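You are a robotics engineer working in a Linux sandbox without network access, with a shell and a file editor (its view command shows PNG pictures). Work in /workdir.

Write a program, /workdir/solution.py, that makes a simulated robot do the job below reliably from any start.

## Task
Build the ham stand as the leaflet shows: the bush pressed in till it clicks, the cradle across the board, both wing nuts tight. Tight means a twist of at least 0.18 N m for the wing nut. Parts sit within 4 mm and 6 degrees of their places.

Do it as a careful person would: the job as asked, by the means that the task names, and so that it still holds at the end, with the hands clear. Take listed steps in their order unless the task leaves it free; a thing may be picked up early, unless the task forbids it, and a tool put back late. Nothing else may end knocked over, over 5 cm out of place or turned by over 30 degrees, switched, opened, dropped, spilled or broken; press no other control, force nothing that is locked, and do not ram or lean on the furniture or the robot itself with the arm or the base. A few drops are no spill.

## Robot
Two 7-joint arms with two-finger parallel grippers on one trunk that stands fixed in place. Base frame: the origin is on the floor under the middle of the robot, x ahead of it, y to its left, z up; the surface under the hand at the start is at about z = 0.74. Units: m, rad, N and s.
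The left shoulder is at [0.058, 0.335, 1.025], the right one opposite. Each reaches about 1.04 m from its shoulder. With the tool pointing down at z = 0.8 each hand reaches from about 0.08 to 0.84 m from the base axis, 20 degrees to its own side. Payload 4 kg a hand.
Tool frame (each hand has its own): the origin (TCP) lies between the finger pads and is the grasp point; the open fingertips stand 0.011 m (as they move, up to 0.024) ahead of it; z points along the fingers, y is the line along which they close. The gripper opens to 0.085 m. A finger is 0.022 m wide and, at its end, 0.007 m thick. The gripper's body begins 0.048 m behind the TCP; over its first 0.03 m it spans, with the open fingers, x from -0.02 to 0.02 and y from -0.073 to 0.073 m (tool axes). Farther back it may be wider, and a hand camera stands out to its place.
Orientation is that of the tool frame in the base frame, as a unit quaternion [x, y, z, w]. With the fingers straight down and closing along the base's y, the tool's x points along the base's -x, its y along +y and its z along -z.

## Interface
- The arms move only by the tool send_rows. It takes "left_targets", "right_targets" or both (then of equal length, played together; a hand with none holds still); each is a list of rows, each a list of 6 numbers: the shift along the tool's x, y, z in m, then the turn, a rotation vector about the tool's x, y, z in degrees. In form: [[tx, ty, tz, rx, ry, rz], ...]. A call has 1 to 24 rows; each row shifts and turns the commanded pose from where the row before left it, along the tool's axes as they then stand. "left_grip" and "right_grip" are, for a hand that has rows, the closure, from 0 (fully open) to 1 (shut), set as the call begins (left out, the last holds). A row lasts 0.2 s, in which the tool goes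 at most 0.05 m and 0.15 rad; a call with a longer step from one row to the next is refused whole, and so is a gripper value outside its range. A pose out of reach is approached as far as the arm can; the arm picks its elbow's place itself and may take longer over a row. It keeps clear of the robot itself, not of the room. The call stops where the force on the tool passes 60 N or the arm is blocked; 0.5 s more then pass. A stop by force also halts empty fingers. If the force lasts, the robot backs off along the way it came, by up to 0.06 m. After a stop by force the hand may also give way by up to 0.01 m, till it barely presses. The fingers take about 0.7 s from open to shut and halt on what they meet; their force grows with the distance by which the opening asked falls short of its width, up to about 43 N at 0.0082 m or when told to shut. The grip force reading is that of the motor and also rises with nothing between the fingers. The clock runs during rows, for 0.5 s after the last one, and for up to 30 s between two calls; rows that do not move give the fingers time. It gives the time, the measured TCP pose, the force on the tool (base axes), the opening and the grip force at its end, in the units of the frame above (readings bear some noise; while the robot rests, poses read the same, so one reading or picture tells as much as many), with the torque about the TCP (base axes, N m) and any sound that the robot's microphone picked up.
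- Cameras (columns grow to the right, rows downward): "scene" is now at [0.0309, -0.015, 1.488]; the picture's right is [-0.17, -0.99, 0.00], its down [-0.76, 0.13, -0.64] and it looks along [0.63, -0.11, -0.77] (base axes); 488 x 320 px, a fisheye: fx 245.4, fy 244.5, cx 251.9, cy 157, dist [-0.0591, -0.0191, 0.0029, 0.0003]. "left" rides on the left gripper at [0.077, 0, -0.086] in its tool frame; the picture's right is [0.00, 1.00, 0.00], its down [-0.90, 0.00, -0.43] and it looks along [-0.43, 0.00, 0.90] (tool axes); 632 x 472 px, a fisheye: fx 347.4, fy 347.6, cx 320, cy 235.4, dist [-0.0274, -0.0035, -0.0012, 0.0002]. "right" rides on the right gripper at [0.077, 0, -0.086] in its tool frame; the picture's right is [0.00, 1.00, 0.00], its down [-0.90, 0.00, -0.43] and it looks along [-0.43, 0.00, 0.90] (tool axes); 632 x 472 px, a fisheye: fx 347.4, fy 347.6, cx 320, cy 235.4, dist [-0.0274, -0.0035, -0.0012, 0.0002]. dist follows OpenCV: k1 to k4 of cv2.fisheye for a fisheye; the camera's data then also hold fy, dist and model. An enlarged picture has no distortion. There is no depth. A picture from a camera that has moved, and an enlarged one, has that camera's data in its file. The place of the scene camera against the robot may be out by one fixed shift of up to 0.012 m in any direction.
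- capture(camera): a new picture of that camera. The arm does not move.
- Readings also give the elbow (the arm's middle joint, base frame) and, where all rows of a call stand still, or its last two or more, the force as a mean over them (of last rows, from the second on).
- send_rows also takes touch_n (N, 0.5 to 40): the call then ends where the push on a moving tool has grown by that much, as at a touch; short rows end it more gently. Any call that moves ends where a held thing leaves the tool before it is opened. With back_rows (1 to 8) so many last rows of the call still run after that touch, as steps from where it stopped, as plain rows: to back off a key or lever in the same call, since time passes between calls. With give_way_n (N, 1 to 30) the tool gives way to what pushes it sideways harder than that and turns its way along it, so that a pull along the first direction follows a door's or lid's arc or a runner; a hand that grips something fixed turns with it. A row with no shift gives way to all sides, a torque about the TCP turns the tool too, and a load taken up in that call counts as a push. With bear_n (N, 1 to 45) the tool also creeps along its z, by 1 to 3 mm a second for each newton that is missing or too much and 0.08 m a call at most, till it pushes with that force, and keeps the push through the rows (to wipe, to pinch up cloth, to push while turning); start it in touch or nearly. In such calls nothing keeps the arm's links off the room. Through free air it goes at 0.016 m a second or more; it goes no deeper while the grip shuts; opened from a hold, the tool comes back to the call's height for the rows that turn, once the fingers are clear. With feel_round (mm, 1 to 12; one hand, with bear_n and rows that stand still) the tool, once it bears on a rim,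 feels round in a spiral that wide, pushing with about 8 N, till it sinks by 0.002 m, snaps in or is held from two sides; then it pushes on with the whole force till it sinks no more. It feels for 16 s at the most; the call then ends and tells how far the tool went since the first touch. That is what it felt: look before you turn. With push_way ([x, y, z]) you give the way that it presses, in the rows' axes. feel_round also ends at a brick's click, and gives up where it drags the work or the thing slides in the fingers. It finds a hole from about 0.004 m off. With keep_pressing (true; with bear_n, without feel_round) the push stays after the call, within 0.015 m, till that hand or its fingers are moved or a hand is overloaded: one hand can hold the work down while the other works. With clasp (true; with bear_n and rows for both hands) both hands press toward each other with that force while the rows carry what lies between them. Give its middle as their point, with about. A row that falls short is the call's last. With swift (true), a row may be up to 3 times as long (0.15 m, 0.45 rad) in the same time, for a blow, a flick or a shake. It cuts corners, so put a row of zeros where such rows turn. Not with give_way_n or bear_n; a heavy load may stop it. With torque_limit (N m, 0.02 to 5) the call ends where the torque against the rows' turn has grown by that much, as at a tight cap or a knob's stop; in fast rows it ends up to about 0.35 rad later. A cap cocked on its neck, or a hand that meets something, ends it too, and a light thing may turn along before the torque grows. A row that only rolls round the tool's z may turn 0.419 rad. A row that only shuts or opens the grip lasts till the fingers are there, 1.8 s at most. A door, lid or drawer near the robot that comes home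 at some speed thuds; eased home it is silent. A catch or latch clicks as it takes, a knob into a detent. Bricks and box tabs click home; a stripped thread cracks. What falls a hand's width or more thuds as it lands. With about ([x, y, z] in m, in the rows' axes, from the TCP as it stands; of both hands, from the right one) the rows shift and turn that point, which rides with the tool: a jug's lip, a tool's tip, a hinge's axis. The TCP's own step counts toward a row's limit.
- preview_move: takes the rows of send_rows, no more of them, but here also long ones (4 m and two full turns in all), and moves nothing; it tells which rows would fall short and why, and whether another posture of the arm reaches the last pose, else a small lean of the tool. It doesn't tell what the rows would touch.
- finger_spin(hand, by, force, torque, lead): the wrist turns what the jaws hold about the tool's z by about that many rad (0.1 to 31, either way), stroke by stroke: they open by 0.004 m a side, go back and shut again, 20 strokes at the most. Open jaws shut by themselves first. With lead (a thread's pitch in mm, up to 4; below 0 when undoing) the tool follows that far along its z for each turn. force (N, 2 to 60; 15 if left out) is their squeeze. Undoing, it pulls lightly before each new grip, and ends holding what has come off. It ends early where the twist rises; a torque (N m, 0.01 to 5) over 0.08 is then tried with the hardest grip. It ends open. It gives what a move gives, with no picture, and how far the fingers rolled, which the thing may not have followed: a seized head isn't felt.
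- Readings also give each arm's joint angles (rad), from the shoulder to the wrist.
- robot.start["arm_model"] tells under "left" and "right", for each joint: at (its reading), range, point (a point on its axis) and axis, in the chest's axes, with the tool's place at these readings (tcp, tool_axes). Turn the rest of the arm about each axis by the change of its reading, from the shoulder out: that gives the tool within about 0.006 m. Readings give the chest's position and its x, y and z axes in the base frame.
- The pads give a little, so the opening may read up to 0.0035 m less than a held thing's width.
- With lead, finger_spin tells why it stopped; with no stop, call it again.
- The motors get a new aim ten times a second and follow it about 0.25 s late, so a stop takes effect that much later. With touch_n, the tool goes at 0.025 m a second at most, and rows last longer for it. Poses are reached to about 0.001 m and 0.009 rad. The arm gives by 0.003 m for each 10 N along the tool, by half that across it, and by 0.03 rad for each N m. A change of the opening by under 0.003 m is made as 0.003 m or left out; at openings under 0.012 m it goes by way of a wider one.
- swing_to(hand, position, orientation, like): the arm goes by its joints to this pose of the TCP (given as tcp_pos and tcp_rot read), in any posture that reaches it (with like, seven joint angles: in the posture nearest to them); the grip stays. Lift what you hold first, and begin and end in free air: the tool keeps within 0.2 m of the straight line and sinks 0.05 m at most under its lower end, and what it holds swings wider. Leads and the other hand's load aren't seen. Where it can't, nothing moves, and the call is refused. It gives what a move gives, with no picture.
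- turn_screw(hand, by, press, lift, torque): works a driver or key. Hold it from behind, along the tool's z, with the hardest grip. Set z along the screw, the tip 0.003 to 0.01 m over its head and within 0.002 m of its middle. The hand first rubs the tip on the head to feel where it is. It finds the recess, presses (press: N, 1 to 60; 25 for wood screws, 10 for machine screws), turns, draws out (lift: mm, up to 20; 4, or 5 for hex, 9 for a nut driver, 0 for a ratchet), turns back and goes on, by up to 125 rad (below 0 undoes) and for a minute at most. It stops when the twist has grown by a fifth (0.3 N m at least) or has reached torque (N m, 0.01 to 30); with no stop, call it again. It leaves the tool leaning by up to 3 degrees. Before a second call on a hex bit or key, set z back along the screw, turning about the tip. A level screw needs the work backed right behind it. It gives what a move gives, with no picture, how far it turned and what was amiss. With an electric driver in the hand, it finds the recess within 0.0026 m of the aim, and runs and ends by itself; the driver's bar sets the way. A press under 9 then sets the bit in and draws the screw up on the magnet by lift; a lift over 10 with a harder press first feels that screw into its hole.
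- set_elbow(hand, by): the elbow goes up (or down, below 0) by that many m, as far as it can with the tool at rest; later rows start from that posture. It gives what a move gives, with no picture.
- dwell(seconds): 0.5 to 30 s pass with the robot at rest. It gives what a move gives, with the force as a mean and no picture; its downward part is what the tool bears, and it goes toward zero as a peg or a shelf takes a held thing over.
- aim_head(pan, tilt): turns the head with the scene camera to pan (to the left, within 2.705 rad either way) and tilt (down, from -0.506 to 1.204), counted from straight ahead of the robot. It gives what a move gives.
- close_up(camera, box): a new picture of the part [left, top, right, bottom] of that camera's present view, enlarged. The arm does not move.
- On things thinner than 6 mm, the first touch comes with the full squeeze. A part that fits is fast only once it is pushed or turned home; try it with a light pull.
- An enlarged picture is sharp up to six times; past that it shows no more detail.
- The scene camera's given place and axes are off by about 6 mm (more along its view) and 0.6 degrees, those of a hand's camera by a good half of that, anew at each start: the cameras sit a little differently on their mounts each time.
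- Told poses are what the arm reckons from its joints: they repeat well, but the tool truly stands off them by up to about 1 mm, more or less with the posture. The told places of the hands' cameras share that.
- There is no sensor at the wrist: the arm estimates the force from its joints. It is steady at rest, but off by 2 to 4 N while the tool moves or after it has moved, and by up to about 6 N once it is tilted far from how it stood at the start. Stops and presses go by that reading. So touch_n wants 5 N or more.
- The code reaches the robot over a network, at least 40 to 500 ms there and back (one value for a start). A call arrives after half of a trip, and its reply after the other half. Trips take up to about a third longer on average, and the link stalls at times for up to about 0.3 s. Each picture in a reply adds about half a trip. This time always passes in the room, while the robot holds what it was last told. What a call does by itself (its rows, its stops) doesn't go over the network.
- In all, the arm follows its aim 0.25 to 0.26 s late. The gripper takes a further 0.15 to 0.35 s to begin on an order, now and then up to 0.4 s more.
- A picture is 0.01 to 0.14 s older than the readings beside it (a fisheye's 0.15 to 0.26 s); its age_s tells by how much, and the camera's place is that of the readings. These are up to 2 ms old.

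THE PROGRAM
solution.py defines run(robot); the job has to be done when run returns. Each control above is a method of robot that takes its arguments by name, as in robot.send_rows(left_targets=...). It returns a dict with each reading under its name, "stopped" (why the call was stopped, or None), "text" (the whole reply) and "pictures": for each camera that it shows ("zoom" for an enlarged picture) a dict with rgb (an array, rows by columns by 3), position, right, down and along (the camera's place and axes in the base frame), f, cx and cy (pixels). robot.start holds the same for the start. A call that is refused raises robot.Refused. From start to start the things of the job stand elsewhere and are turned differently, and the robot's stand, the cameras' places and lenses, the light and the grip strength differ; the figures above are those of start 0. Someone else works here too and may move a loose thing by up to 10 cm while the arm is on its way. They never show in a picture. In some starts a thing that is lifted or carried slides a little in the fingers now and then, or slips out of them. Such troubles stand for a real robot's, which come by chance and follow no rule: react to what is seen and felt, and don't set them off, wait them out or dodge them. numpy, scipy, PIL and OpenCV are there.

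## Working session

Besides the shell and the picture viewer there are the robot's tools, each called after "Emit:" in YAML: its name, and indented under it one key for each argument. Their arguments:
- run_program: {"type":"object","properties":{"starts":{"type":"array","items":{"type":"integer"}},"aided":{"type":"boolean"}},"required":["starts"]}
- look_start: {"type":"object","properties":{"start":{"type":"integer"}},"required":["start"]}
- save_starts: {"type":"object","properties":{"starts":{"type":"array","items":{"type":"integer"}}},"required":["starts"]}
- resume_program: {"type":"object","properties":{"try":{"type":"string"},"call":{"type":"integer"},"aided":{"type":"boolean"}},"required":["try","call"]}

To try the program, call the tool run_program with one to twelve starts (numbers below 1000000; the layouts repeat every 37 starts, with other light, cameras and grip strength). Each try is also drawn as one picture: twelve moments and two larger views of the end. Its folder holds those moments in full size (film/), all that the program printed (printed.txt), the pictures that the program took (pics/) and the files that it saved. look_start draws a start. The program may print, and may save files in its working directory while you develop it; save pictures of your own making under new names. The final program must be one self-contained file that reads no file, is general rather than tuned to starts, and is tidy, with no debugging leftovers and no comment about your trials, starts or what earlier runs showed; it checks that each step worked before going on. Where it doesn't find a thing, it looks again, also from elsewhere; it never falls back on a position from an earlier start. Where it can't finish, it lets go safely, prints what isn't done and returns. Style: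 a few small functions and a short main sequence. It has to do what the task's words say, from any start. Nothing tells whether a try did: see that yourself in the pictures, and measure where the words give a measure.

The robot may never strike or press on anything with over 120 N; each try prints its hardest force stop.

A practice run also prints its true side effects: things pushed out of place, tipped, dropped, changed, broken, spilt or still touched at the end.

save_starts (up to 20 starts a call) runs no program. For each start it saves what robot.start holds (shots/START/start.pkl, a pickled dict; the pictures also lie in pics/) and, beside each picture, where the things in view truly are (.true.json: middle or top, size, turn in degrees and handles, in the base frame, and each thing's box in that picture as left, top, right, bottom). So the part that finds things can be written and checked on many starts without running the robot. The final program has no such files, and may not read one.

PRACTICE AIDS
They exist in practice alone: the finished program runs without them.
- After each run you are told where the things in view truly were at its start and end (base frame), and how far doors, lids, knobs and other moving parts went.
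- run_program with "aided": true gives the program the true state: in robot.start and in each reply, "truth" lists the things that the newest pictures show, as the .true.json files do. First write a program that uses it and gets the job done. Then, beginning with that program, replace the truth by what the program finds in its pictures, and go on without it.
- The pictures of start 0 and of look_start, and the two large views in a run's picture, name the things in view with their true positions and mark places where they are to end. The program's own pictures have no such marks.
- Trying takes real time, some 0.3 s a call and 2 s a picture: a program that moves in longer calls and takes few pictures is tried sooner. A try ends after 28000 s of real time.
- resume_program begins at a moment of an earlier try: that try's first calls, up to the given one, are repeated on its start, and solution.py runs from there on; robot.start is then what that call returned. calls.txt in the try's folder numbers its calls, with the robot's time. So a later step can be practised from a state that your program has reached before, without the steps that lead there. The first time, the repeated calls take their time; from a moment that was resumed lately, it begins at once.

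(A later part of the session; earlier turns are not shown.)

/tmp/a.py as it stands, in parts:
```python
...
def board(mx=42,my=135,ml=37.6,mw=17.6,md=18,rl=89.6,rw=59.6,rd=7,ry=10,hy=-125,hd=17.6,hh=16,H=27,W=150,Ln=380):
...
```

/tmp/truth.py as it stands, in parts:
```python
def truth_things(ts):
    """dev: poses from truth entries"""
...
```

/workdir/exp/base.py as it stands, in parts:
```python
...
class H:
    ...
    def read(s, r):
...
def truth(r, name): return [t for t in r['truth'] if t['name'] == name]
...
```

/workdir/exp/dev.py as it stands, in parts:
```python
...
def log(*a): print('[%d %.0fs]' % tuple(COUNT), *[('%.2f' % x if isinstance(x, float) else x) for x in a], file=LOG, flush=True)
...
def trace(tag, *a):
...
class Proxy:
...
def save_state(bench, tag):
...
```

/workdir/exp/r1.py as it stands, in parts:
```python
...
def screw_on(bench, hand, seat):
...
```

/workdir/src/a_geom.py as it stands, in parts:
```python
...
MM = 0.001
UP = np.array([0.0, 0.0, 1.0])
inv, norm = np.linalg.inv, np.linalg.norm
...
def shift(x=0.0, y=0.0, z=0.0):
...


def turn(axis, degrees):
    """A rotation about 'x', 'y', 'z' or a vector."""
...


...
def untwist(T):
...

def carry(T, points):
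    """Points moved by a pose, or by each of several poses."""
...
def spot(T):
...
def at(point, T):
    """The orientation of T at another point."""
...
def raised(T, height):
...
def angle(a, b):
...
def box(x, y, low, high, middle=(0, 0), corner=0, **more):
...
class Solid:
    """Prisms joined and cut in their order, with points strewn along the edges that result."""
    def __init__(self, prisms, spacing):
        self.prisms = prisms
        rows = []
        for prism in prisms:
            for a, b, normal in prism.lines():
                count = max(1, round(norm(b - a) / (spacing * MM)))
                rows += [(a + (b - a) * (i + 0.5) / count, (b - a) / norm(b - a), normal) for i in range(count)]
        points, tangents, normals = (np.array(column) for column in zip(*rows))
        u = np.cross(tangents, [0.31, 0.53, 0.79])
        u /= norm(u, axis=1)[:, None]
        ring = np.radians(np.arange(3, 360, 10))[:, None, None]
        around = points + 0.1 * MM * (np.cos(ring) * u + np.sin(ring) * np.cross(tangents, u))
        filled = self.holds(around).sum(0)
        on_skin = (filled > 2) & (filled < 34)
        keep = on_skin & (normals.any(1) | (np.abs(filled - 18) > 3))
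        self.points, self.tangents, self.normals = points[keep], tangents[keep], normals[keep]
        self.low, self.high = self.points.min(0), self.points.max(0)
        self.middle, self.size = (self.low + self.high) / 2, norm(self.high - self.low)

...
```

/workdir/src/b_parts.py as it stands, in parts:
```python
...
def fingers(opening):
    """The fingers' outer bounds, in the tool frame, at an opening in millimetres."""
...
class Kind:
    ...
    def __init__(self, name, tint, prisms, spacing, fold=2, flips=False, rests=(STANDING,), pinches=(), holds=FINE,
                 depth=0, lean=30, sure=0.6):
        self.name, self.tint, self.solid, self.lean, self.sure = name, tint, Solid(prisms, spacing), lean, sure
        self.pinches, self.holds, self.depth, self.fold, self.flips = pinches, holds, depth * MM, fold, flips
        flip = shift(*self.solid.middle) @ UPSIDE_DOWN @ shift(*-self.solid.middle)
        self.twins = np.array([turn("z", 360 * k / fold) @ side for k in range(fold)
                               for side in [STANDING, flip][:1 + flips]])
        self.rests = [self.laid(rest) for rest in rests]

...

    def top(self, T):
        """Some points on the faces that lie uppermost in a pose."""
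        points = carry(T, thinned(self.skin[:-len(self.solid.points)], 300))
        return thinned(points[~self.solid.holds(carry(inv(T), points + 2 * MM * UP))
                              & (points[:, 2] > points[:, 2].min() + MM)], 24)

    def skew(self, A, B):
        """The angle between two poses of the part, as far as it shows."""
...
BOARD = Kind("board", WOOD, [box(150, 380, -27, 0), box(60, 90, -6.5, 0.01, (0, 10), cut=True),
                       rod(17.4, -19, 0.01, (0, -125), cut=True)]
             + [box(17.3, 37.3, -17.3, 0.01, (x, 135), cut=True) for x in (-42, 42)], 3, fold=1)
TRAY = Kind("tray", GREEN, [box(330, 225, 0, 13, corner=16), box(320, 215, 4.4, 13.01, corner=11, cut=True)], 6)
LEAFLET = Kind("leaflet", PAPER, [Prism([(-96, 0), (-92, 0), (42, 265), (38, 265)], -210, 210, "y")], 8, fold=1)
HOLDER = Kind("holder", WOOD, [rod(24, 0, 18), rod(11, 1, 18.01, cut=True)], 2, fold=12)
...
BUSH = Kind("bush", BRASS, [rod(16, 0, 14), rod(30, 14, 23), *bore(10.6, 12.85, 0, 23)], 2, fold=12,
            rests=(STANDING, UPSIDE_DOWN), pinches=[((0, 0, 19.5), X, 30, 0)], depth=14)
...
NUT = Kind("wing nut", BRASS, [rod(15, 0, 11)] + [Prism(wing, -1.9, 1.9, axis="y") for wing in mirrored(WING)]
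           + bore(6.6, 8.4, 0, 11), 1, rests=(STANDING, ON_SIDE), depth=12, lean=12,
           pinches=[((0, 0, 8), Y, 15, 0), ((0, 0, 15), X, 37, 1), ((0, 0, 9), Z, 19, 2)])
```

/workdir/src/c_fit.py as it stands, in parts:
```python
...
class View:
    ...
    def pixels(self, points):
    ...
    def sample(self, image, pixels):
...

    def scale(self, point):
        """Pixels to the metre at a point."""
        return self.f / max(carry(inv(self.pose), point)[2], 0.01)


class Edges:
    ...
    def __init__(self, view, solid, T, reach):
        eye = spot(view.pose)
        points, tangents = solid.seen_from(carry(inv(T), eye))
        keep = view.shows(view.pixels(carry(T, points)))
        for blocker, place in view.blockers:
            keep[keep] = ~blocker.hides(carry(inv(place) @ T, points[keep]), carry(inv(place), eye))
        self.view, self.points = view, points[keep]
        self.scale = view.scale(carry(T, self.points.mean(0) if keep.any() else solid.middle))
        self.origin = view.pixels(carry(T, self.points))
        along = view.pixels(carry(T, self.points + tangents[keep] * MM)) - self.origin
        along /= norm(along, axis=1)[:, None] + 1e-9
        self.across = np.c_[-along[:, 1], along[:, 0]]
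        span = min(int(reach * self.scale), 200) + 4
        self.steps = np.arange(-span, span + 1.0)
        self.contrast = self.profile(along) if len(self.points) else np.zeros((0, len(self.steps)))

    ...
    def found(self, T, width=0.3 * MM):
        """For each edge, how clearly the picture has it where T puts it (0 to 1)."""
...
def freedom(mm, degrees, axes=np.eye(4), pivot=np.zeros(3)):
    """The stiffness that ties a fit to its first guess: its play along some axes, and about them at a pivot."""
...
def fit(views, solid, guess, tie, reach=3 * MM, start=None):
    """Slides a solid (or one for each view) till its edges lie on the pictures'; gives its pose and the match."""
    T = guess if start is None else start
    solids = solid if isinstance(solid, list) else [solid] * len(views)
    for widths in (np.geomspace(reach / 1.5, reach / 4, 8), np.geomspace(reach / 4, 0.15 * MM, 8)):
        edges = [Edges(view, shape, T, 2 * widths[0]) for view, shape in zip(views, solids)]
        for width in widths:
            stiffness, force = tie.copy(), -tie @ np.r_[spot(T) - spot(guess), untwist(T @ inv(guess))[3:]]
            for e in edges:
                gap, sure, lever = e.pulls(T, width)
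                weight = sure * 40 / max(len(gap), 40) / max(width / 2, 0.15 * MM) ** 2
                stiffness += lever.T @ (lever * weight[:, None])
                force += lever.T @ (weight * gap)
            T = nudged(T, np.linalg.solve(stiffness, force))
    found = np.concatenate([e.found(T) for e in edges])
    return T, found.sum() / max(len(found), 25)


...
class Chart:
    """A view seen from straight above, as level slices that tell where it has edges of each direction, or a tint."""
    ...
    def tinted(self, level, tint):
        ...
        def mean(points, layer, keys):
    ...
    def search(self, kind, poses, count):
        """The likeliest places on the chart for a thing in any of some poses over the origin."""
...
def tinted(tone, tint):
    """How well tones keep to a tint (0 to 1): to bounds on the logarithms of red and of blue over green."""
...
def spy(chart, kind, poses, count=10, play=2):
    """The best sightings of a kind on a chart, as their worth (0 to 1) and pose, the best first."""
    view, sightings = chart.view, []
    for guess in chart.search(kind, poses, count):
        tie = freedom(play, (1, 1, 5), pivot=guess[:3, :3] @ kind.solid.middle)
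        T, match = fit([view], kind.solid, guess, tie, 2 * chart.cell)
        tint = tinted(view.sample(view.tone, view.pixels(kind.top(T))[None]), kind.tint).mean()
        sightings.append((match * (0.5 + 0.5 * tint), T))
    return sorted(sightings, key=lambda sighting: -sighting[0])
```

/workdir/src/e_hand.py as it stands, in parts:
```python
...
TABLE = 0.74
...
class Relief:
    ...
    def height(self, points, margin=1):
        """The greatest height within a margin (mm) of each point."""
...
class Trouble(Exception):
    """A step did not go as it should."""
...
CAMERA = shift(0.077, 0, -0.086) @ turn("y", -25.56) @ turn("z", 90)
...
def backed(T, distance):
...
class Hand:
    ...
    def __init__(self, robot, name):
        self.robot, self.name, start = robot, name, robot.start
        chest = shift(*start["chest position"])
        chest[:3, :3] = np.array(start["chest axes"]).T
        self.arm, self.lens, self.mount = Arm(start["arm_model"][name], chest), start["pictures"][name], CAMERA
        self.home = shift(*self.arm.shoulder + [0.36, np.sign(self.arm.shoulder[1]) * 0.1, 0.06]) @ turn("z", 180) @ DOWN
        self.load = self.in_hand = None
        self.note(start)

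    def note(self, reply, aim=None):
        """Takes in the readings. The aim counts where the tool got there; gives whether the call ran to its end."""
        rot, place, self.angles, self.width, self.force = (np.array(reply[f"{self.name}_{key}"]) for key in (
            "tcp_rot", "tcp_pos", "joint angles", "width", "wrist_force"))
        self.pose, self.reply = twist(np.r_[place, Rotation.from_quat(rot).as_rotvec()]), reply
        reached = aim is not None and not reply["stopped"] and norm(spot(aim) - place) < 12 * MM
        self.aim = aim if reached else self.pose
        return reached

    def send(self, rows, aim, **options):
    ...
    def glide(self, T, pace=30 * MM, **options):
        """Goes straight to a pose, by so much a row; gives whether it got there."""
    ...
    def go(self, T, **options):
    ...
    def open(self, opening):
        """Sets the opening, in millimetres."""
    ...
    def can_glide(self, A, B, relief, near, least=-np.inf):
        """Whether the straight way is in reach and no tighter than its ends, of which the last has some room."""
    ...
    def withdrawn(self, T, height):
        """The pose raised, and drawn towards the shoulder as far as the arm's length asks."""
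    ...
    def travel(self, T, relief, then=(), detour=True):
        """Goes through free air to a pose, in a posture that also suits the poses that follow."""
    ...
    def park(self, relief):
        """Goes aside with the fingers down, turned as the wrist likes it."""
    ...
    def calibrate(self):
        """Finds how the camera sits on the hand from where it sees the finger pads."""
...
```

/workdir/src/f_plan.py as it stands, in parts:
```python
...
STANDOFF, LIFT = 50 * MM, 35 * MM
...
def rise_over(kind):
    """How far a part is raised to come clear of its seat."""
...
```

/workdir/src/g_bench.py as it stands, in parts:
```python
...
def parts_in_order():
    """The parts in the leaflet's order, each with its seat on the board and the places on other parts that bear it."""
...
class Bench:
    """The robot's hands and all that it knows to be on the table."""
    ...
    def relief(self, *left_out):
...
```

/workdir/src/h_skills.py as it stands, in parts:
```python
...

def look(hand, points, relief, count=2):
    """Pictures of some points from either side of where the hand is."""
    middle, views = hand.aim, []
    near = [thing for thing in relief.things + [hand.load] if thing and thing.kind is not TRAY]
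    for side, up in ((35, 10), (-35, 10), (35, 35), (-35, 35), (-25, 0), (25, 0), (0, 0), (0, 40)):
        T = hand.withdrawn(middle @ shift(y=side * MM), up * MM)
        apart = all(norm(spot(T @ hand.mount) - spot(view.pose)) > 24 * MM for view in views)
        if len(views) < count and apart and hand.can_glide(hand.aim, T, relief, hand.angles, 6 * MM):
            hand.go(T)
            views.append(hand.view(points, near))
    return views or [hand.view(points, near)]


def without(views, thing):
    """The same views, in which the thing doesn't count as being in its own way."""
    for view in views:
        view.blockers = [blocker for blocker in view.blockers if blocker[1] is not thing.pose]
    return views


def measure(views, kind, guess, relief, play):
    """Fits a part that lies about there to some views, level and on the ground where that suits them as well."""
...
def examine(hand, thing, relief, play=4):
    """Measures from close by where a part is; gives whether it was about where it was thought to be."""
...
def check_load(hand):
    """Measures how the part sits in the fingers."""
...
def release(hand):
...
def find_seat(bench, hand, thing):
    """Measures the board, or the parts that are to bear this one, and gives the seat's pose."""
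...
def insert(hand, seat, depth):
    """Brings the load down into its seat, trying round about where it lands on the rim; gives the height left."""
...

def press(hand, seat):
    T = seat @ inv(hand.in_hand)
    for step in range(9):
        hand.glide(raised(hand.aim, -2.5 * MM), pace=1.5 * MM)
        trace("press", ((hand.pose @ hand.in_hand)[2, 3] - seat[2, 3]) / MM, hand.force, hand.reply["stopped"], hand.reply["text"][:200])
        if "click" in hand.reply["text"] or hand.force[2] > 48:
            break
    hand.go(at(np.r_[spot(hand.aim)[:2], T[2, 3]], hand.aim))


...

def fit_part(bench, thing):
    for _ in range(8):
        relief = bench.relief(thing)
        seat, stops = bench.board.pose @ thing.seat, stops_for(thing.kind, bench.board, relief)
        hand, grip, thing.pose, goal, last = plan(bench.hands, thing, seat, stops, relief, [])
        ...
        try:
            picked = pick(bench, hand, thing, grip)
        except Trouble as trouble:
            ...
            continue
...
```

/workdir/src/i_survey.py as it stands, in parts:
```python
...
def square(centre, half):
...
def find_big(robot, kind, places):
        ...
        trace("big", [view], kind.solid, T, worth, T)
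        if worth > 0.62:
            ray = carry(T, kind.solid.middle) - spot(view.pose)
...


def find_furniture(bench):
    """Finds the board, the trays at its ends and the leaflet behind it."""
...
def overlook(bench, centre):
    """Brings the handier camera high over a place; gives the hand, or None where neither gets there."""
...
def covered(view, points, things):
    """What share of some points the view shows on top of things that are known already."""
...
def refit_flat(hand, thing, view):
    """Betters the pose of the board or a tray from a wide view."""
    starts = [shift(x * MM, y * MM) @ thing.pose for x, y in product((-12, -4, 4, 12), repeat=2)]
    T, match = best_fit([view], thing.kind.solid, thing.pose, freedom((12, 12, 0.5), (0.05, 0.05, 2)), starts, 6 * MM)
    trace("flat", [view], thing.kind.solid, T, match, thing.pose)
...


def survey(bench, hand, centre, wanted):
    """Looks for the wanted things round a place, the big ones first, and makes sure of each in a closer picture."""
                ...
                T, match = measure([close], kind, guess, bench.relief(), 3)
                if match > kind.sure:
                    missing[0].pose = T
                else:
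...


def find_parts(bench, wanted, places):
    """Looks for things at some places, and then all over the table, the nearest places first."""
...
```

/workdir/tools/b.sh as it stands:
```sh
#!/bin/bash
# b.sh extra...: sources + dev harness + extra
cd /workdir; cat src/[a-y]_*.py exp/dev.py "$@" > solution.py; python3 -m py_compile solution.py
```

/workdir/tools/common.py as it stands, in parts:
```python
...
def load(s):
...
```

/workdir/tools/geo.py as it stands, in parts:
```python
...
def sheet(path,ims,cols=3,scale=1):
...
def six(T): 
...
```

```bash
cd /workdir && cat tools/plan_test.py && python3 - <<'E'
s=open('src/b_parts.py').read()
s=s.replace('[box(330, 225, 0, 13, corner=16), box(320, 215, 4.4, 13.01, corner=11, cut=True)], 6)','[box(329.5, 224.5, 0, 12, corner=16), box(323, 218, 12.01, 4.2, corner=13, cut=True, taper=0.98)], 6)')
s=s.replace("depth=0, lean=30, sure=0.6):","depth=0, lean=30, sure=0.7):")
open('src/b_parts.py','w').write(s)
E
python3 tools/plan_test.py 0 3 9 2>&1 | tail -50
```

```text
exec(open('/workdir/tools/geo.py').read()); exec(open('/workdir/tools/truth.py').read())
class R: pass
SEATS=[(DISH,shift(0,.01,-.0065)),(BUSH,shift(0,-.125,-.014)),(CRADLE,shift(0,-.125,-.008)),(UPRIGHT,shift(.042,.135,-.016)@turn('z',180)),(UPRIGHT,shift(-.042,.135,-.016)),
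(BRACE,shift(0,.135,.08)),(SADDLE,shift(0,.135,.14)),(SLEEVE,shift(.045,.135,.166)),(SLEEVE,shift(-.045,.135,.166)),(BAR,shift(0,.135,.196)),(NUT,shift(.045,.135,.204)),(NUT,shift(-.045,.135,.204))]
for s in map(int,sys.argv[1:]):
    st,ts=load(s); r=R(); r.start=st; hands=[Hand(r,'left'),Hand(r,'right')]
    things=[Thing(k,pose=p) for k,p in truth_things(ts)]; board=[t for t in things if t.kind is BOARD][0]
    print('start',s,spot(board.pose))
    for kind,seat in SEATS:
        c=[t for t in things if t.kind is kind and not t.fitted]
        if not c: print(' no',kind.name); continue
        t=c[0]; t0=time.time(); txt=''
        for n in range(4):
            rel=Relief([o for o in things if o is not t])
            try: h,g,src,dst,last=plan(hands,t,board.pose@seat,stops_for(kind,board,rel),rel,[])
            except Trouble as e: txt+=' FAIL'; break
            G=kind.grips[0][g]; a,b=src@G,dst@G
            txt+=' | %s w%d tilt %.0f>%.0f c%.1f/%.1f'%(h.name[0],kind.grips[1][g],angle(a[:3,2],-UP),angle(b[:3,2],-UP),grip_costs(h,kind,t.pose,rel,.035)[0][g],grip_costs(h,kind,dst,rel,rise_over(kind) if last else .035)[0][g])
            t.pose=dst
            if last: break
        t.pose=board.pose@seat; t.fitted=True
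        print('  %-9s %.1fs'%(kind.name,time.time()-t0),txt)
start 0 [0.725 0.07  0.767]
  dish      0.5s  | r w56 tilt 30>30 c2.1/2.5
  bush      0.5s  | r w30 tilt 15>15 c1.8/2.5
  cradle    1.2s  | r w22 tilt 15>15 c0.5/0.5
  upright   1.5s  | l w56 tilt 0>90 c0.6/4.6
  upright   0.7s  | l w56 tilt 0>90 c0.6/3.9 | l w16 tilt 30>30 c1.1/1.1
  brace     2.5s  | l w79 tilt 45>45 c2.5/2.5 | l w12 tilt 15>15 c0.4/0.7
  saddle    0.6s  | r w50 tilt 15>15 c1.3/1.3 | l w50 tilt 15>15 c1.3/1.3
  sleeve    1.6s  | l w15 tilt 15>15 c0.4/1.0
  sleeve    0.9s  | l w15 tilt 15>15 c0.4/0.4
  bar       0.4s  | r w22 tilt 45>45 c2.0/3.1
  wing nut  1.8s  | r w37 tilt 45>45 c4.3/4.5 | l w15 tilt 15>15 c1.6/2.1
  wing nut  0.8s  | l w37 tilt 60>30 c4.8/3.2
start 3 [0.675 0.02  0.767]
  dish      0.0s  | r w56 tilt 15>15 c0.8/1.4
  bush      0.2s  | r w30 tilt 0>0 c1.4/1.4
  cradle    0.1s  | r w22 tilt 0>0 c0.3/0.3
  upright   0.0s  | l w56 tilt 0>90 c0.6/4.8
  upright   0.7s  | l w56 tilt 15>75 c1.4/2.9 | r w16 tilt 30>30 c1.1/1.1
  brace     1.4s  | l w79 tilt 45>45 c2.6/2.5 | l w12 tilt 0>0 c0.4/0.7
  saddle    0.0s  | r w50 tilt 30>30 c1.8/2.5
  sleeve    0.9s  | l w15 tilt 15>15 c0.4/0.4
  sleeve    0.9s  | l w15 tilt 0>0 c0.3/0.3
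  bar       0.1s  | r w22 tilt 30>30 c1.3/1.8
  wing nut  0.1s  | l w15 tilt 15>15 c1.4/1.7
  wing nut  0.8s  | r w37 tilt 60>30 c4.9/3.6
start 9 [0.625 0.02  0.767]
  dish      0.1s  | r w56 tilt 0>0 c0.5/1.0
  bush      0.2s  | r w30 tilt 0>0 c1.7/1.4
  cradle    1.1s  | r w22 tilt 15>75 c1.9/4.1 | r w22 tilt 0>0 c0.3/0.3
  upright   0.1s  | l w56 tilt 0>90 c0.6/5.3
  upright   0.7s  | l w56 tilt 15>75 c1.4/3.0 | r w16 tilt 30>30 c1.1/1.1
  brace     1.4s  | l w79 tilt 30>60 c2.0/2.9 | l w12 tilt 0>0 c0.4/0.4
  saddle    0.0s  | r w50 tilt 30>30 c2.1/1.7
  sleeve    1.0s  | l w15 tilt 15>15 c0.4/0.4
  sleeve    0.9s  | l w15 tilt 0>0 c0.3/0.3
  bar       0.1s  | r w22 tilt 30>30 c1.7/1.1
  wing nut  0.9s  | r w37 tilt 45>45 c4.4/4.5 | l w15 tilt 0>0 c0.7/2.1
  wing nut  0.1s  | l w15 tilt 15>15 c1.5/1.6
```

```bash
cd /workdir && python3 - <<'E'
s=open('src/e_hand.py').read()
s=s.replace('''        reached = aim is not None and not reply["stopped"] and norm(spot(aim) - place) < 12 * MM
        self.aim = aim if reached else self.pose
        return reached
''','''        reached = aim is not None and not reply["stopped"] and norm(spot(aim) - place) < 15 * MM
        self.aim = aim if reached else self.pose
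        self.heard += "".join(line for line in reply["text"].splitlines() if line.startswith("heard"))
        return reached
''')
s=s.replace('''        self.load = self.in_hand = None
        self.note(start)''','''        self.load, self.in_hand, self.heard = None, None, ""
        self.note(start)''')
open('src/e_hand.py','w').write(s)

s=open('src/h_skills.py').read()
a=s.index('def press(hand, seat):'); b=s.index('def fit_part(')
s=s[:a]+'''def press_home(bench, hand, bush):
    """Presses on the bush with the shut fingertips, harder each time, till it snaps in."""
    hand.open(0)
    tips = carry(at(np.zeros(3), hand.aim), fingers(0).points)
    low = tips[tips[:, 2] < tips[:, 2].min() + MM]
    T = at(carry(bush.pose, [0, 0, BUSH.solid.high[2]]) - np.r_[low[:, :2].mean(0), low[:, 2].min()], hand.aim)
    hand.travel(raised(T, 8 * MM), bench.relief())
    hand.glide(raised(T, -3 * MM), pace=2 * MM, touch_n=6)
    for force in (15, 25, 35, 45):
        if "snap" not in hand.heard:
            hand.send(np.zeros((10, 6)), None, bear_n=force, push_way=(-UP @ T[:3, :3]).tolist())
            trace("press", force, (spot(hand.pose) - spot(T)) / MM, hand.force, hand.reply["stopped"], hand.reply["text"][-300:])
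    hand.go(raised(T, 10 * MM))
    trace("after", (spot(hand.pose) - spot(hand.aim)) / MM)
    hand.go(backed(hand.aim, STANDOFF))
    hand.open(60)
    if "snap" not in hand.heard:
        raise Trouble("the bush does not click")


def seat_part(bench, hand, thing, pose):
    kind, twin = thing.kind, inv(bench.board.pose @ thing.seat) @ pose
    T = pose @ inv(hand.in_hand)
    hand.travel(raised(T, rise_over(kind)), bench.relief(), [T, backed(T, STANDOFF)])
    seat = find_seat(bench, hand, thing) @ twin
    hand.travel(raised(seat @ inv(hand.in_hand), kind.depth + 12 * MM), bench.relief())
    check_load(hand)
    hand.heard = ""
    insert(hand, seat, kind.depth)
    if kind is NUT:
        screw_on(bench, hand, seat)
    release(hand)
    if kind is BUSH:
        press_home(bench, hand, thing)
    thing.pose = thing.pose @ inv(twin)
    if not examine(hand, thing, bench.relief(thing), 3):
        raise Trouble(f"the {kind.name} is not in its seat")
    off = inv(seat @ inv(twin)) @ thing.pose
    trace("seated", kind.name, untwist(off) * np.r_[[1000] * 3, [57.3] * 3])
    thing.fitted = True


'''+s[b:]
open('src/h_skills.py','w').write(s)

s=open('src/i_survey.py').read()
s=s.replace("freedom((12, 12, 0.5), (0.05, 0.05, 2))","freedom((12, 12, 0.01), (0.002, 0.002, 2))")
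s=s.replace('''                if match > kind.sure:
''','''                points = carry(T, kind.solid.points)
                gap = (points[:, 2] - bench.relief().height(points)).min()
                tint = tinted(close.sample(close.tone, close.pixels(kind.top(T))[None]), kind.tint).mean()
                trace("cand", kind.name, worth, match, tint, gap / MM, points[:, 2].min(), carry(T, kind.solid.middle) / MM)
                if match > kind.sure and tint > 0.5 and -12 * MM < gap < 14 * MM:
''')
open('src/i_survey.py','w').write(s)
E
grep -n "text" runs/011_start3/log.txt | head -3; tools/b.sh exp/r1.py
```

```text
(no output)
```

Emit:
run_program:
  starts: [3]
  aided: true

```text
start 3: the program ran to its end; ended at 272 s after 229 calls; force stops 0; side effects: none; picture: runs/012_start3/film.png
truly, at the start (base frame, m): ham stand board middle [0.675, 0.02, 0.753], turned -90.0 degrees; upright middle [0.626, 0.418, 0.752], turned -93.0 degrees; spacer sleeve middle [0.554, 0.273, 0.759], turned -93.0 degrees; upright middle [0.622, 0.332, 0.752], turned -93.0 degrees; spacer sleeve middle [0.684, 0.267, 0.759], turned -93.0 degrees; brace panel middle [0.603, -0.275, 0.758], turned 116.0 degrees; hoof saddle middle [0.723, -0.259, 0.757], turned -90.0 degrees; clamp bar middle [0.723, -0.327, 0.756], turned -90.0 degrees; hip cradle middle [0.723, -0.393, 0.783], turned -90.0 degrees; drip dish middle [0.603, -0.383, 0.754], turned 0.0 degrees; wing nut middle [0.52, -0.256, 0.754], turned -90.0 degrees; wing nut middle [0.522, -0.309, 0.751], turned 12.0 degrees; swivel bush middle [0.497, -0.363, 0.755], turned 63.0 degrees; green spares tray middle [0.638, -0.325, 0.751], turned -90.0 degrees; green parts tray middle [0.628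, 0.354, 0.746], turned -93.0 degrees; ham stand leaflet middle [0.96, 0.025, 0.873], turned -96.0 degrees
truly, at the end (base frame, m): ham stand board middle [0.675, 0.02, 0.753], turned -90.0 degrees; upright middle [0.626, 0.418, 0.752], turned -93.0 degrees; spacer sleeve middle [0.554, 0.273, 0.759], turned -93.0 degrees; upright middle [0.622, 0.332, 0.752], turned -93.0 degrees; spacer sleeve middle [0.684, 0.267, 0.759], turned -93.0 degrees; brace panel middle [0.603, -0.275, 0.758], turned 116.0 degrees; hoof saddle middle [0.723, -0.259, 0.757], turned -90.0 degrees; clamp bar middle [0.723, -0.327, 0.756], turned -90.0 degrees; hip cradle middle [0.723, -0.393, 0.783], turned -90.0 degrees; drip dish middle [0.603, -0.383, 0.754], turned 0.0 degrees; wing nut middle [0.52, -0.256, 0.754], turned -90.0 degrees; wing nut middle [0.522, -0.309, 0.751], turned 12.0 degrees; swivel bush middle [0.497, -0.363, 0.755], turned 63.0 degrees; green spares tray middle [0.638, -0.325, 0.751], turned -90.0 degrees
```

```bash
cd /workdir && cut -c1-170 runs/012_start3/log.txt | grep -v "measure" | head -120
```

```text
[7 9s] cal 0.9839022 [-0.27  2.41  2.46  0.4   0.19  0.07]
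[14 17s] cal 0.9971109 [-0.61  2.9  -1.44 -0.1  -0.09 -0.47]
[17 18s] v001 big board match 0.86 moved [0. 0. 0.] [ 0. -0. -0.] at [667.3  14.2 779.8]
[20 20s] v002 big tray match 0.85 moved [0. 0. 0.] [-0. -0. -0.] at [616.9 344.1 754.2]
[23 22s] v003 big tray match 0.61 moved [0. 0. 0.] [0. 0. 0.] at [ 621.9 -322.8  763.6]
[26 24s] v004 big tray match 0.62 moved [0. 0. 0.] [ 0.  0. -0.] at [ 621.  -322.   763.2]
[29 26s] v005 big leaflet match 0.94 moved [0. 0. 0.] [ 0.  0. -0.] at [945.7  17.9 754. ]
[33 32s] v006 flat tray match 0.70 moved [-0.31  4.3  -0.  ] [ 0.   -0.   -0.43] at [628.  354.7 740. ]
[35 36s] cand upright 0.92098564 0.8213152 0.9242974 -11.16 0.73 [625.64 420.18 745.52]
[37 37s] cand upright 0.8171524 0.8616455 0.80671805 0.30 0.74 [621.04 332.9  751.74]
[39 42s] cand cradle 0.5154847 0.04 0.92305535 -4.64 0.74 [430.02 424.   773.36]
[41 44s] cand bar 0.5751269 0.53676635 0.65485144 -10.08 0.73 [660.13 228.98 749.96]
[43 45s] cand bar 0.5747926 0.5661506 0.70475674 -10.23 0.74 [646.72 231.73 756.19]
[45 46s] cand bar 0.5721974 0.51443243 0.63734883 -14.19 0.73 [671.82 226.53 744.38]
[47 48s] cand brace 0.71576965 0.64460015 0.8132009 0.43 0.75 [643.56 236.62 781.44]
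[49 50s] cand brace 0.62655073 0.5098098 0.93488103 -4.17 0.75 [688.4  234.21 779.07]
[51 51s] cand brace 0.5903943 0.49990734 0.8717186 -0.09 0.75 [669.85 236.39 780.92]
[53 54s] cand sleeve 0.8766744 0.91294914 0.96515137 0.16 0.74 [552.82 273.55 758.6 ]
[55 55s] cand sleeve 0.8297219 0.78104234 0.9980193 21.37 0.76 [430.56 301.02 770.28]
[57 56s] cand sleeve 0.80554134 0.6106475 1.0 -43.99 0.70 [389.81 262.44 705.32]
[59 58s] cand sleeve 0.6131183 0.9547291 1.0 0.16 0.74 [683.11 267.22 758.6 ]
[64 65s] cand cradle 0.8191475 0.8408283 0.7672987 4.63 0.74 [506.77 497.3  782.79]
[66 68s] cand brace 0.68575144 0.6171494 0.98400325 25.11 0.80 [667.15 277.39 833.54]
[68 69s] cand brace 0.6839965 0.60685706 0.98993826 29.33 0.79 [695.38 274.67 830.2 ]
[70 70s] cand brace 0.65035 0.483605 0.97108585 20.72 0.79 [678.47 272.8  826.57]
[75 77s] cand bar 0.5673585 0.4626699 0.1670733 -85.75 0.74 [586.95 456.   739.93]
[77 78s] cand bar 0.5468805 0.4555644 0.7675274 -22.74 0.72 [406.38 289.94 733.24]
[79 80s] cand bar 0.5242876 0.5097468 0.10533115 -81.83 0.74 [604.26 455.66 743.91]
[81 84s] cand holder 0.54256487 0.3349778 0.9842898 4.77 0.74 [538.03 616.37 753.77]
[86 91s] cand bar 0.6325831 0.6159536 0.9870682 26.61 0.77 [870.49 144.4  773.42]
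[88 92s] cand bar 0.6308032 0.59328204 0.97814924 -26.18 0.73 [889.08 141.28 737.96]
[90 93s] cand bar 0.6226591 0.60375357 0.99777097 4.85 0.74 [874.81 130.74 761.41]
[92 96s] cand brace 0.77804846 0.77652013 1.0 -4.90 0.76 [674.85  38.93 771.44]
[94 102s] cand holder 0.6292465 0.28223723 0.89927703 -12.45 0.75 [633.64 146.96 765.77]
[96 103s] cand holder 0.6096255 0.31948262 0.9034939 -34.80 0.73 [628.26 141.54 743.59]
[98 104s] cand holder 0.5263558 0.24994871 1.0 -30.11 0.74 [742.85 214.37 746.57]
[103 109s] cand saddle 0.52119 0.48872778 1.0 -0.19 0.77 [653.65 185.15 779.85]
[105 112s] cand bar 0.59116143 0.40379742 0.4583876 4.81 0.76 [692.36 371.04 776.69]
[107 113s] cand bar 0.5839555 0.24754512 0.80607605 -0.20 0.76 [694.24 374.8  765.16]
[109 119s] cand holder 0.52834487 0.3082042 0.95381767 -8.17 0.76 [632.45 144.5  767.84]
[111 120s] cand holder 0.5145219 0.28976175 0.95329285 -29.18 0.74 [641.09 139.71 748.77]
[116 126s] cand bar 0.5757783 0.55923474 1.0 -202.90 0.73 [943.5  225.38 743.07]
[118 128s] cand bar 0.5184612 0.50723 0.9577897 -165.03 0.73 [921.81 201.18 739.08]
[120 129s] cand bar 0.5010486 0.44898447 0.82740927 6.95 0.75 [888.56 209.73 754.73]
[122 132s] cand holder 0.5054884 0.42212033 0.7322908 10.77 0.75 [884.76 182.85 762.79]
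[130 146s] cand saddle 0.526039 0.49357787 0.9095153 -27.94 0.74 [721.33 148.36 759.16]
[132 148s] cand bar 0.66654575 0.45366758 0.9829469 10.90 0.75 [881.28 154.44 760.84]
[134 150s] cand bar 0.63563144 0.5694673 0.95132613 10.22 0.75 [881.53 142.96 757.43]
[136 151s] cand bar 0.6209954 0.52977747 0.9573803 2.73 0.74 [885.64 183.58 756.65]
[138 154s] cand holder 0.6074607 0.5817653 0.8951559 -82.26 0.74 [905.31 -35.03 754.5 ]
[140 155s] cand holder 0.5993152 0.34296915 0.8525734 -27.77 0.74 [713.15 141.93 751.16]
[142 157s] cand holder 0.57445633 0.59013706 0.8372607 -249.47 0.75 [1016.94  178.37  763.59]
[147 165s] cand bar 0.55861276 0.5286128 0.8324483 -28.45 0.71 [403.5  411.84 723.7 ]
[149 166s] cand bar 0.530384 0.66193485 0.50493217 65.85 0.81 [675.76 628.25 809.86]
[151 167s] cand bar 0.5038102 0.38328224 0.88898325 -51.58 0.69 [359.08 430.45 713.95]
[156 177s] cand bar 0.6420418 0.46867025 0.9929037 -94.29 0.69 [900.29 157.5  718.32]
[158 178s] cand bar 0.62454194 0.5303277 0.98953176 21.47 0.76 [870.93 144.32 774.66]
[160 179s] cand bar 0.5765082 0.51802653 0.9935295 -26.58 0.73 [877.43  46.49 739.89]
[162 185s] cand holder 0.66053784 0.36888897 1.0 -17.07 0.75 [719.08 167.99 758.95]
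[164 186s] cand holder 0.58970773 0.31325698 1.0 19.19 0.79 [641.99 157.39 796.9 ]
[166 187s] cand holder 0.57237065 0.33570585 1.0 24.79 0.79 [643.14 154.46 802.4 ]
[171 194s] cand bar 0.56811976 0.4731267 0.9099737 -20.31 0.72 [404.56  23.3  728.93]
[173 195s] cand bar 0.53505987 0.4789758 0.8691651 9.11 0.75 [414.13  20.69 757.98]
[175 196s] cand bar 0.52768105 0.31839156 1.0 -28.02 0.71 [339.14  51.56 726.44]
[177 203s] cand holder 0.6555978 0.3334983 1.0 -14.63 0.75 [636.9  165.24 764.67]
[179 204s] cand holder 0.6418212 0.38392377 1.0 -44.86 0.72 [647.01 180.69 734.25]
[181 205s] cand holder 0.5281052 0.025482954 1.0 -18.77 0.75 [ 675.48 -110.82  758.49]
[186 211s] cand saddle 0.51162463 0.46203017 1.0 -7.94 0.73 [694.94 643.43 750.26]
[191 222s] cand bar 0.7179237 0.54563445 0.84892344 -81.47 0.69 [ 862.75 -137.5   704.01]
[193 223s] cand bar 0.68751436 0.4890162 0.8631005 -76.03 0.69 [ 866.03 -111.96  701.74]
[195 225s] cand bar 0.6536013 0.52145666 0.9644099 -22.77 0.73 [887.7  154.04 733.57]
[197 235s] cand holder 0.70018166 0.50163966 0.9400236 -9.09 0.78 [890.61   1.42 790.34]
[199 237s] cand holder 0.6499075 0.48992774 0.90601844 -33.77 0.77 [895.55  -0.68 775.95]
[201 238s] cand holder 0.62534153 0.45614317 0.5978701 -232.35 0.74 [975.07 -54.25 748.73]
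[206 244s] cand saddle 0.7955525 0.8273919 0.9583333 -1.47 0.74 [ 723.23 -260.53  753.94]
[208 247s] cand bar 0.78003114 0.9771675 0.88568777 10.60 0.75 [ 722.19 -328.19  754.62]
[210 249s] cand dish 0.9069215 0.89316773 0.92341965 -0.28 0.74 [ 600.76 -386.59  749.89]
[212 259s] cand wing nut 0.84758705 0.92293715 0.9981229 0.51 0.74 [ 517.2  -257.62  750.32]
[214 260s] cand wing nut 0.7821778 0.8571699 0.96741563 6.87 0.75 [ 521.69 -307.27  754.33]
[216 262s] cand holder 0.6298977 0.33934814 0.8595739 -20.65 0.75 [ 672.63 -106.65  757.06]
[218 263s] cand holder 0.5431352 0.36774638 0.9274915 -12.77 0.75 [ 677.41 -103.7   764.88]
[223 268s] cand bush 0.8417199 0.95214826 0.98820543 5.38 0.75 [ 495.75 -362.32  756.89]
[225 269s] cand holder 0.66757333 0.2665174 1.0 -30.40 0.73 [ 599.04 -164.1   745.18]
[227 270s] cand holder 0.6642577 0.29715344 0.98875576 -25.17 0.74 [ 680.6  -104.49  750.85]
[229 272s] cand holder 0.62231874 0.31768557 1.0 -8.75 0.76 [ 672.72 -108.3   767.26]
[229 272s] STATE dish
[229 272s] Traceback (most recent call last):
  File "solution.py", line 1353, in run
    fit_part(bench, thing)
    ~~~~~~~~^^^^^^^^^^^^^^
  File "solution.py", line 1153, in fit_part
    hand, grip, thing.pose, goal, last = plan(bench.hands, thing, seat, stops, relief, [])
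                                         ~~~~^^^^^^^^^^^^^^^^^^^^^^^^^^^^^^^^^^^^^^^^^^^^^
  File "solution.py", line 871, in plan
    raise Trouble(f"no hand can bring the {kind.name} to its place")
<run_path>.Trouble: no hand can bring the dish to its place
```

```bash
cd /workdir && grep "measure" runs/012_start3/log.txt | awk '{print $3,$5,$6,$7,$8}' | awk '{m=($4=="match")?$5:$4; if (m>0.6) printf "%s %s %s; ", $1,$2,m}'; python3 - <<'E'
exec(open('tools/geo.py').read())
import re
ims=[]
for l in open('runs/012_start3/log.txt'):
    m=re.search(r'(v\d+) (measure|big) ([a-z ]+) match ([\d.]+)',l)
    if m and float(m[4])>0.605 and len(ims)<24 and m[3] not in ('board','leaflet'):
        im=cv2.imread('runs/012_start3/%s_%s.jpg'%(m[1],m[2]))[...,::-1].copy(); cv2.putText(im,m[1]+' '+m[3]+' '+m[4],(5,40),0,1.3,(255,255,0),3); ims.append(im)
sheet('view/a.png',ims,6,0.47)
E
```

```text
v007 upright 0.82; v008 upright 0.86; v013 brace 0.64; v016 sleeve 0.91; v017 sleeve 0.78; v018 sleeve 0.61; v019 sleeve 0.95; v020 cradle 0.84; v021 brace 0.62; v022 brace 0.61; v028 bar 0.62; v031 brace 0.78; v052 bar 0.66; v073 saddle 0.83; v074 bar 0.98; v075 dish 0.89; v076 wing 0.92; v077 wing 0.86; v080 bush 0.95; 
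```

View /workdir/view/a.png

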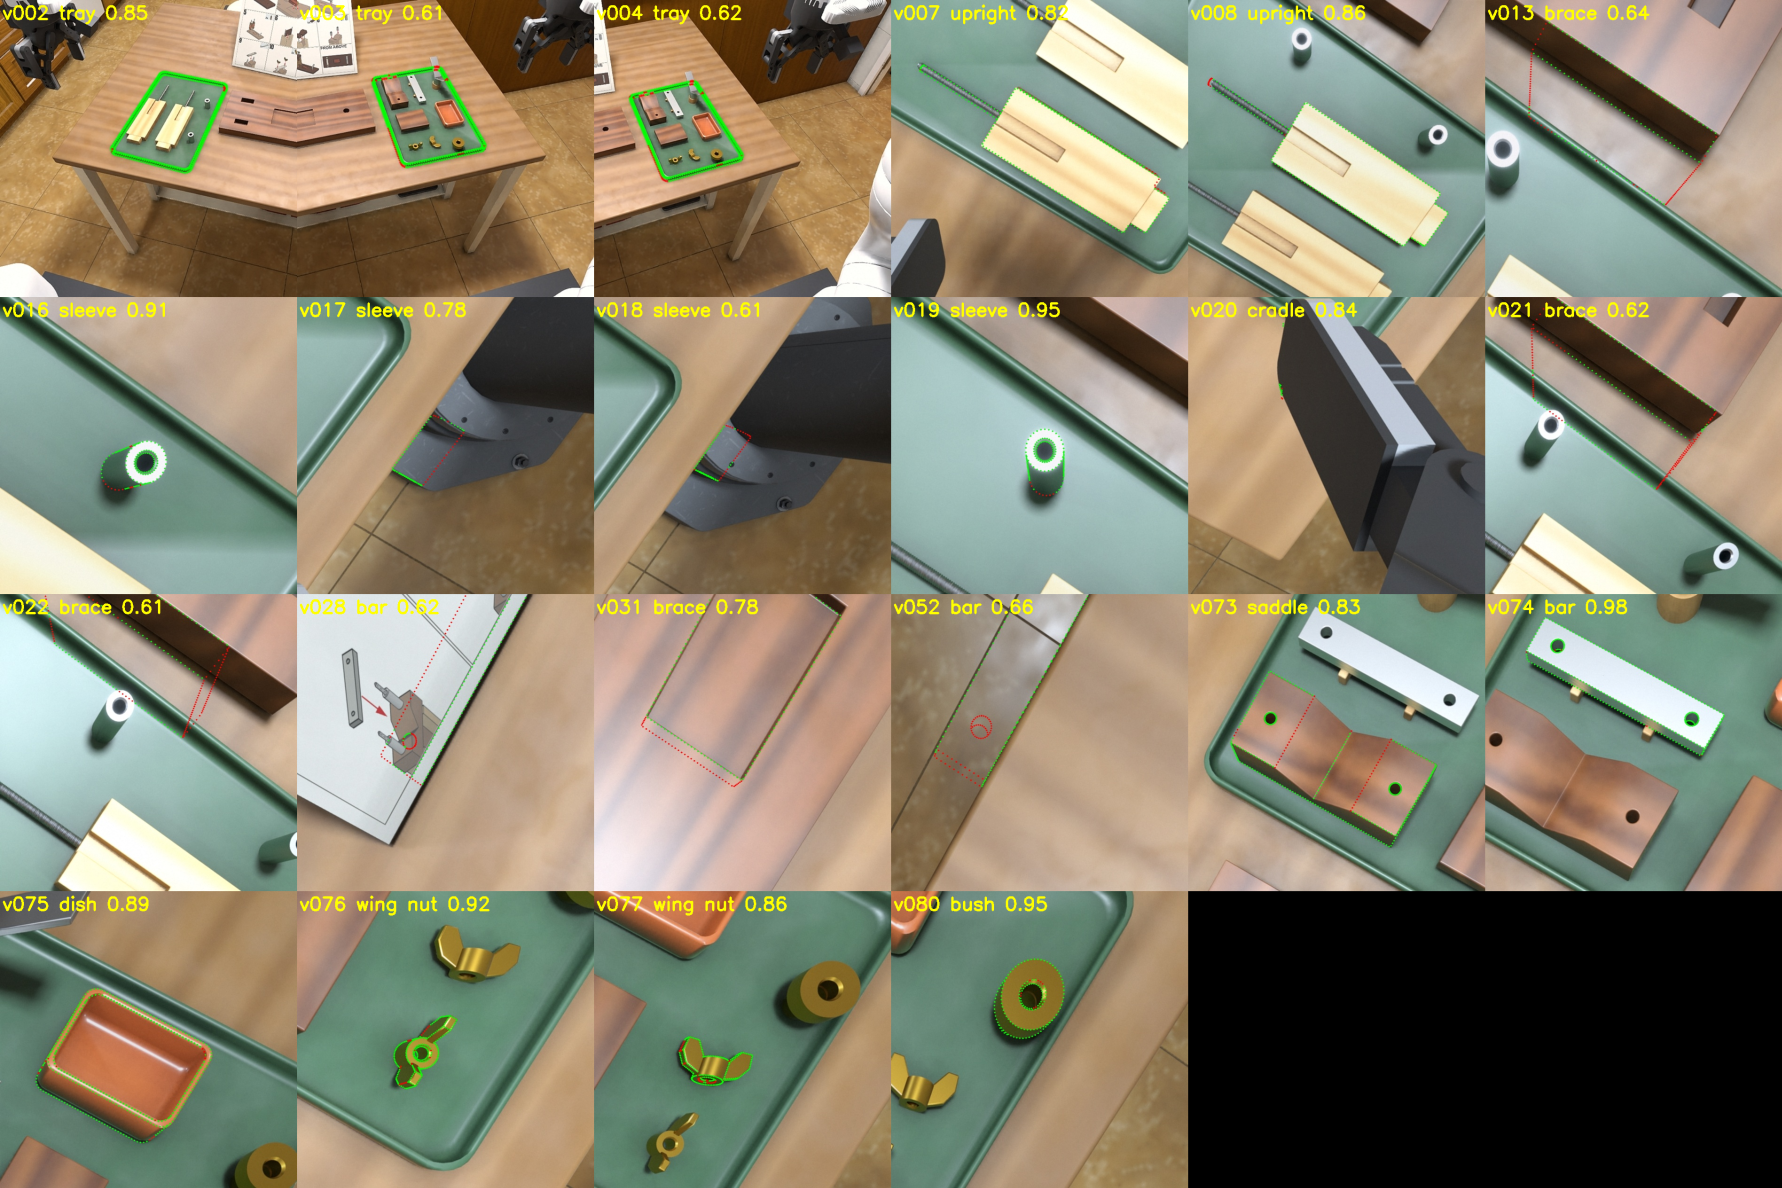

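```bash
cd /workdir && python3 - <<'E'
s=open('src/a_geom.py').read()
s=s.replace('''np.radians(np.arange(3, 360, 10))''','''np.radians(np.arange(2, 360, 5))''')
s=s.replace('''(filled > 2) & (filled < 34)''','''(filled > 4) & (filled < 68)''').replace("np.abs(filled - 18) > 3","np.abs(filled - 36) > 7")
open('src/a_geom.py','w').write(s)

s=open('src/b_parts.py').read()
s=s.replace('''    def top(self, T):''','''    def lookalikes(self, T):
        """The pose and those, turned over or end for end, in which the part could lie there as well."""
        poses = [T]
        for axis in "xyz":
            other = T @ shift(*self.solid.middle) @ turn(axis, 180) @ shift(*-self.solid.middle)
            lies = min(angle(other[2, :3], (rest @ twin)[2, :3]) for rest in self.rests for twin in self.twins) < 25
            if lies and all(self.skew(other, pose) > 25 for pose in poses):
                poses.append(other)
        return poses

    def top(self, T):''')
s=s.replace("depth=0, lean=30, sure=0.7):","depth=0, lean=30):").replace("self.name, self.tint, self.solid, self.lean, self.sure = name, tint, Solid(prisms, spacing), lean, sure","self.name, self.tint, self.solid, self.lean = name, tint, Solid(prisms, spacing), lean")
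open('src/b_parts.py','w').write(s)

s=open('src/c_fit.py').read()
s=s.replace('''        for blocker, place in view.blockers:
''','''        self.framed = keep.sum()
        for blocker, place in view.blockers:
''')
s=s.replace("found.sum() / max(len(found), 25)","found.sum() / max(len(found), 25, 0.25 * sum(e.framed for e in edges))")
s=s.replace('''        tint = tinted(view.sample(view.tone, view.pixels(kind.top(T))[None]), kind.tint).mean()
        sightings.append((match * (0.5 + 0.5 * tint), T))''','''        sightings.append((match * (0.5 + 0.5 * view.tint(kind, T)), T))''')
s=s.replace('''    def scale(self, point):''','''    def tint(self, kind, T):
        """How well the top of a thing at a pose shows in its own tint (0 to 1)."""
        return tinted(self.sample(self.tone, self.pixels(kind.top(T))[None]), kind.tint).mean()

    def scale(self, point):''')
open('src/c_fit.py','w').write(s)

s=open('src/h_skills.py').read()
a=s.index('def look('); b=s.index('def without(')
s=s[:a]+'''def look(hand, points, relief, middle=None, views=()):
    """Makes up a pair of pictures of some points, from either side of where the hand is or of another pose."""
    middle, views = hand.aim if middle is None else middle, list(views)
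    near = [thing for thing in relief.things + [hand.load] if thing and thing.kind is not TRAY]
    for side, up in ((35, 10), (-35, 10), (35, 35), (-35, 35), (-25, 0), (25, 0), (0, 0), (0, 40)):
        T = hand.withdrawn(middle @ shift(y=side * MM), up * MM)
        apart = all(norm(spot(T @ hand.mount) - spot(view.pose)) > 24 * MM for view in views)
        if len(views) < 2 and apart and hand.can_glide(hand.aim, T, relief, hand.angles, 6 * MM):
            hand.go(T)
            views.append(hand.view(points, near))
    return views or [hand.view(points, near)]


'''+s[b:]
open('src/h_skills.py','w').write(s)

s=open('src/i_survey.py').read()
s=s.replace("if worth > 0.62:","if worth > 0.5:")
a=s.index('def survey('); b=s.index('def find_parts(')
s=s[:a]+'''def grounded(kind, T, relief):
    """Whether a thing at a pose neither hovers nor is sunk in what is under it."""
    points = carry(T, kind.skin)
    foot = points[points[:, 2] < points[:, 2].min() + 2 * MM]
    trace("ground", (foot[:, 2] - relief.height(foot)).max() / MM, (points[:, 2] - relief.height(points, 3)).min() / MM)
    return (foot[:, 2] - relief.height(foot)).max() > -3 * MM and (points[:, 2] - relief.height(points, 3)).min() < 12 * MM


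def confirm(hand, kind, guess, relief, stand):
    """Makes sure of a sighting in a closer picture and in one from aside; gives the pose or None."""
    points = carry(guess, kind.solid.points)
    views = [hand.view(points, [thing for thing in relief.things if thing.kind is not TRAY])]
    T, match = max((measure(views, kind, pose, relief, 3) for pose in kind.lookalikes(guess)), key=lambda found: found[1])
    trace("cand", kind.name, match, views[0].tint(kind, T), carry(T, kind.solid.middle) / MM)
    if match < SURE or views[0].tint(kind, T) < 0.4:
        return None
    T, match = measure(look(hand, points, relief, stand, views), kind, T, relief, 3)
    return T if match > SURE and grounded(kind, T, relief) else None


SURE = 0.68


def survey(bench, hand, centre, wanted):
    """Looks for the wanted things round a place, the big ones first."""
    stand, view = hand.aim, hand.view(square(centre, 0.2), widest=420)
    for tray in bench.trays:
        if tray.pose is not None and norm(spot(tray.pose) - centre) < 0.05:
            tray.pose = refit_flat(hand, tray, view)
    chart = Chart(view, centre, 0.27, 1.2 * MM)
    on_board = norm((carry(inv(bench.board.pose), centre) / [0.22, 0.3, 1])[:2]) < 1
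    for kind in sorted({thing.kind for thing in wanted}, key=lambda kind: -kind.solid.size):
        lays = [raised(T, height * MM) for T in kind.lays(np.clip(0.4 / kind.solid.size, 3, 15))
                for height in (6, 27)[:1 + on_board]]
        doubts = 0
        for worth, guess in spy(chart, kind, lays, play=4):
            missing = [thing for thing in wanted if thing.kind is kind and thing.pose is None]
            known = [thing for thing in bench.parts + [bench.holder] if thing.pose is not None]
            if not missing or worth < 0.5 or doubts == 3:
                break
            if covered(view, kind.top(guess), known) < 0.4:
                trace("worth", worth)
                missing[0].pose = confirm(hand, kind, guess, bench.relief(), stand)
                doubts += missing[0].pose is None


'''+s[b:]
open('src/i_survey.py','w').write(s)
E
cat > exp/r2.py <<'E'
def run(robot):
    robot = Proxy(robot)
    try:
        bench = Bench(robot); bench.first = robot.start
        for hand in bench.hands:
            hand.park(bench.relief()); log('cal', hand.calibrate(), six(inv(CAMERA) @ hand.mount))
        find_furniture(bench)
        for t in bench.trays:
            centre = np.r_[spot(t.pose)[:2], TABLE]; hand = overlook(bench, centre)
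            survey(bench, hand, centre, [t for t in bench.parts + [bench.holder] if t.pose is None])
        save_state(bench, 'surveyed')
        for t in bench.things: log('FOUND', t.kind.name, None if t.pose is None else (np.round(t.middle * 1000, 1).tolist(), np.round(t.pose[2, :3], 2).tolist()))
    except Exception:
        log(traceback.format_exc())
E
cat > tools/cmp.py <<'E'
exec(open('/workdir/tools/geo.py').read()); exec(open('/workdir/tools/truth.py').read())
for d in sorted(glob.glob('/workdir/runs/%s_start*'%sys.argv[1])):
    s=int(d.split('start')[-1]); st,ts=load(s%37); tr=truth_things(ts)
    fs=sorted(glob.glob(d+'/state_*.pkl'),key=lambda f:int(f.split('_')[-1][:-4]))
    if not fs: print(s,'no state'); continue
    S=pickle.load(open(fs[0],'rb')); kinds=[BOARD,TRAY,TRAY,LEAFLET,HOLDER]+[p.kind for p in parts_in_order()]; out=[]
    for k,(P,f) in zip(kinds,S['things']):
        if P is None: out.append('NO '+k.name.upper()); continue
        c=[T for kk,T in tr if kk is k]
        if not c: continue
        T=min(c,key=lambda T:norm(carry(T,k.solid.middle)-carry(P,k.solid.middle))); e=(carry(P,k.solid.middle)-carry(T,k.solid.middle))*1000
        out.append('%s %.0f/%.0f/%.0f°'%(k.name[:4],norm(e[:2]),e[2],k.skew(P,T)))
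    print(s,'t=%.0f'%S['count'][1],' '.join(out))
E
tools/b.sh exp/r2.py
```

```text
(no output)
```

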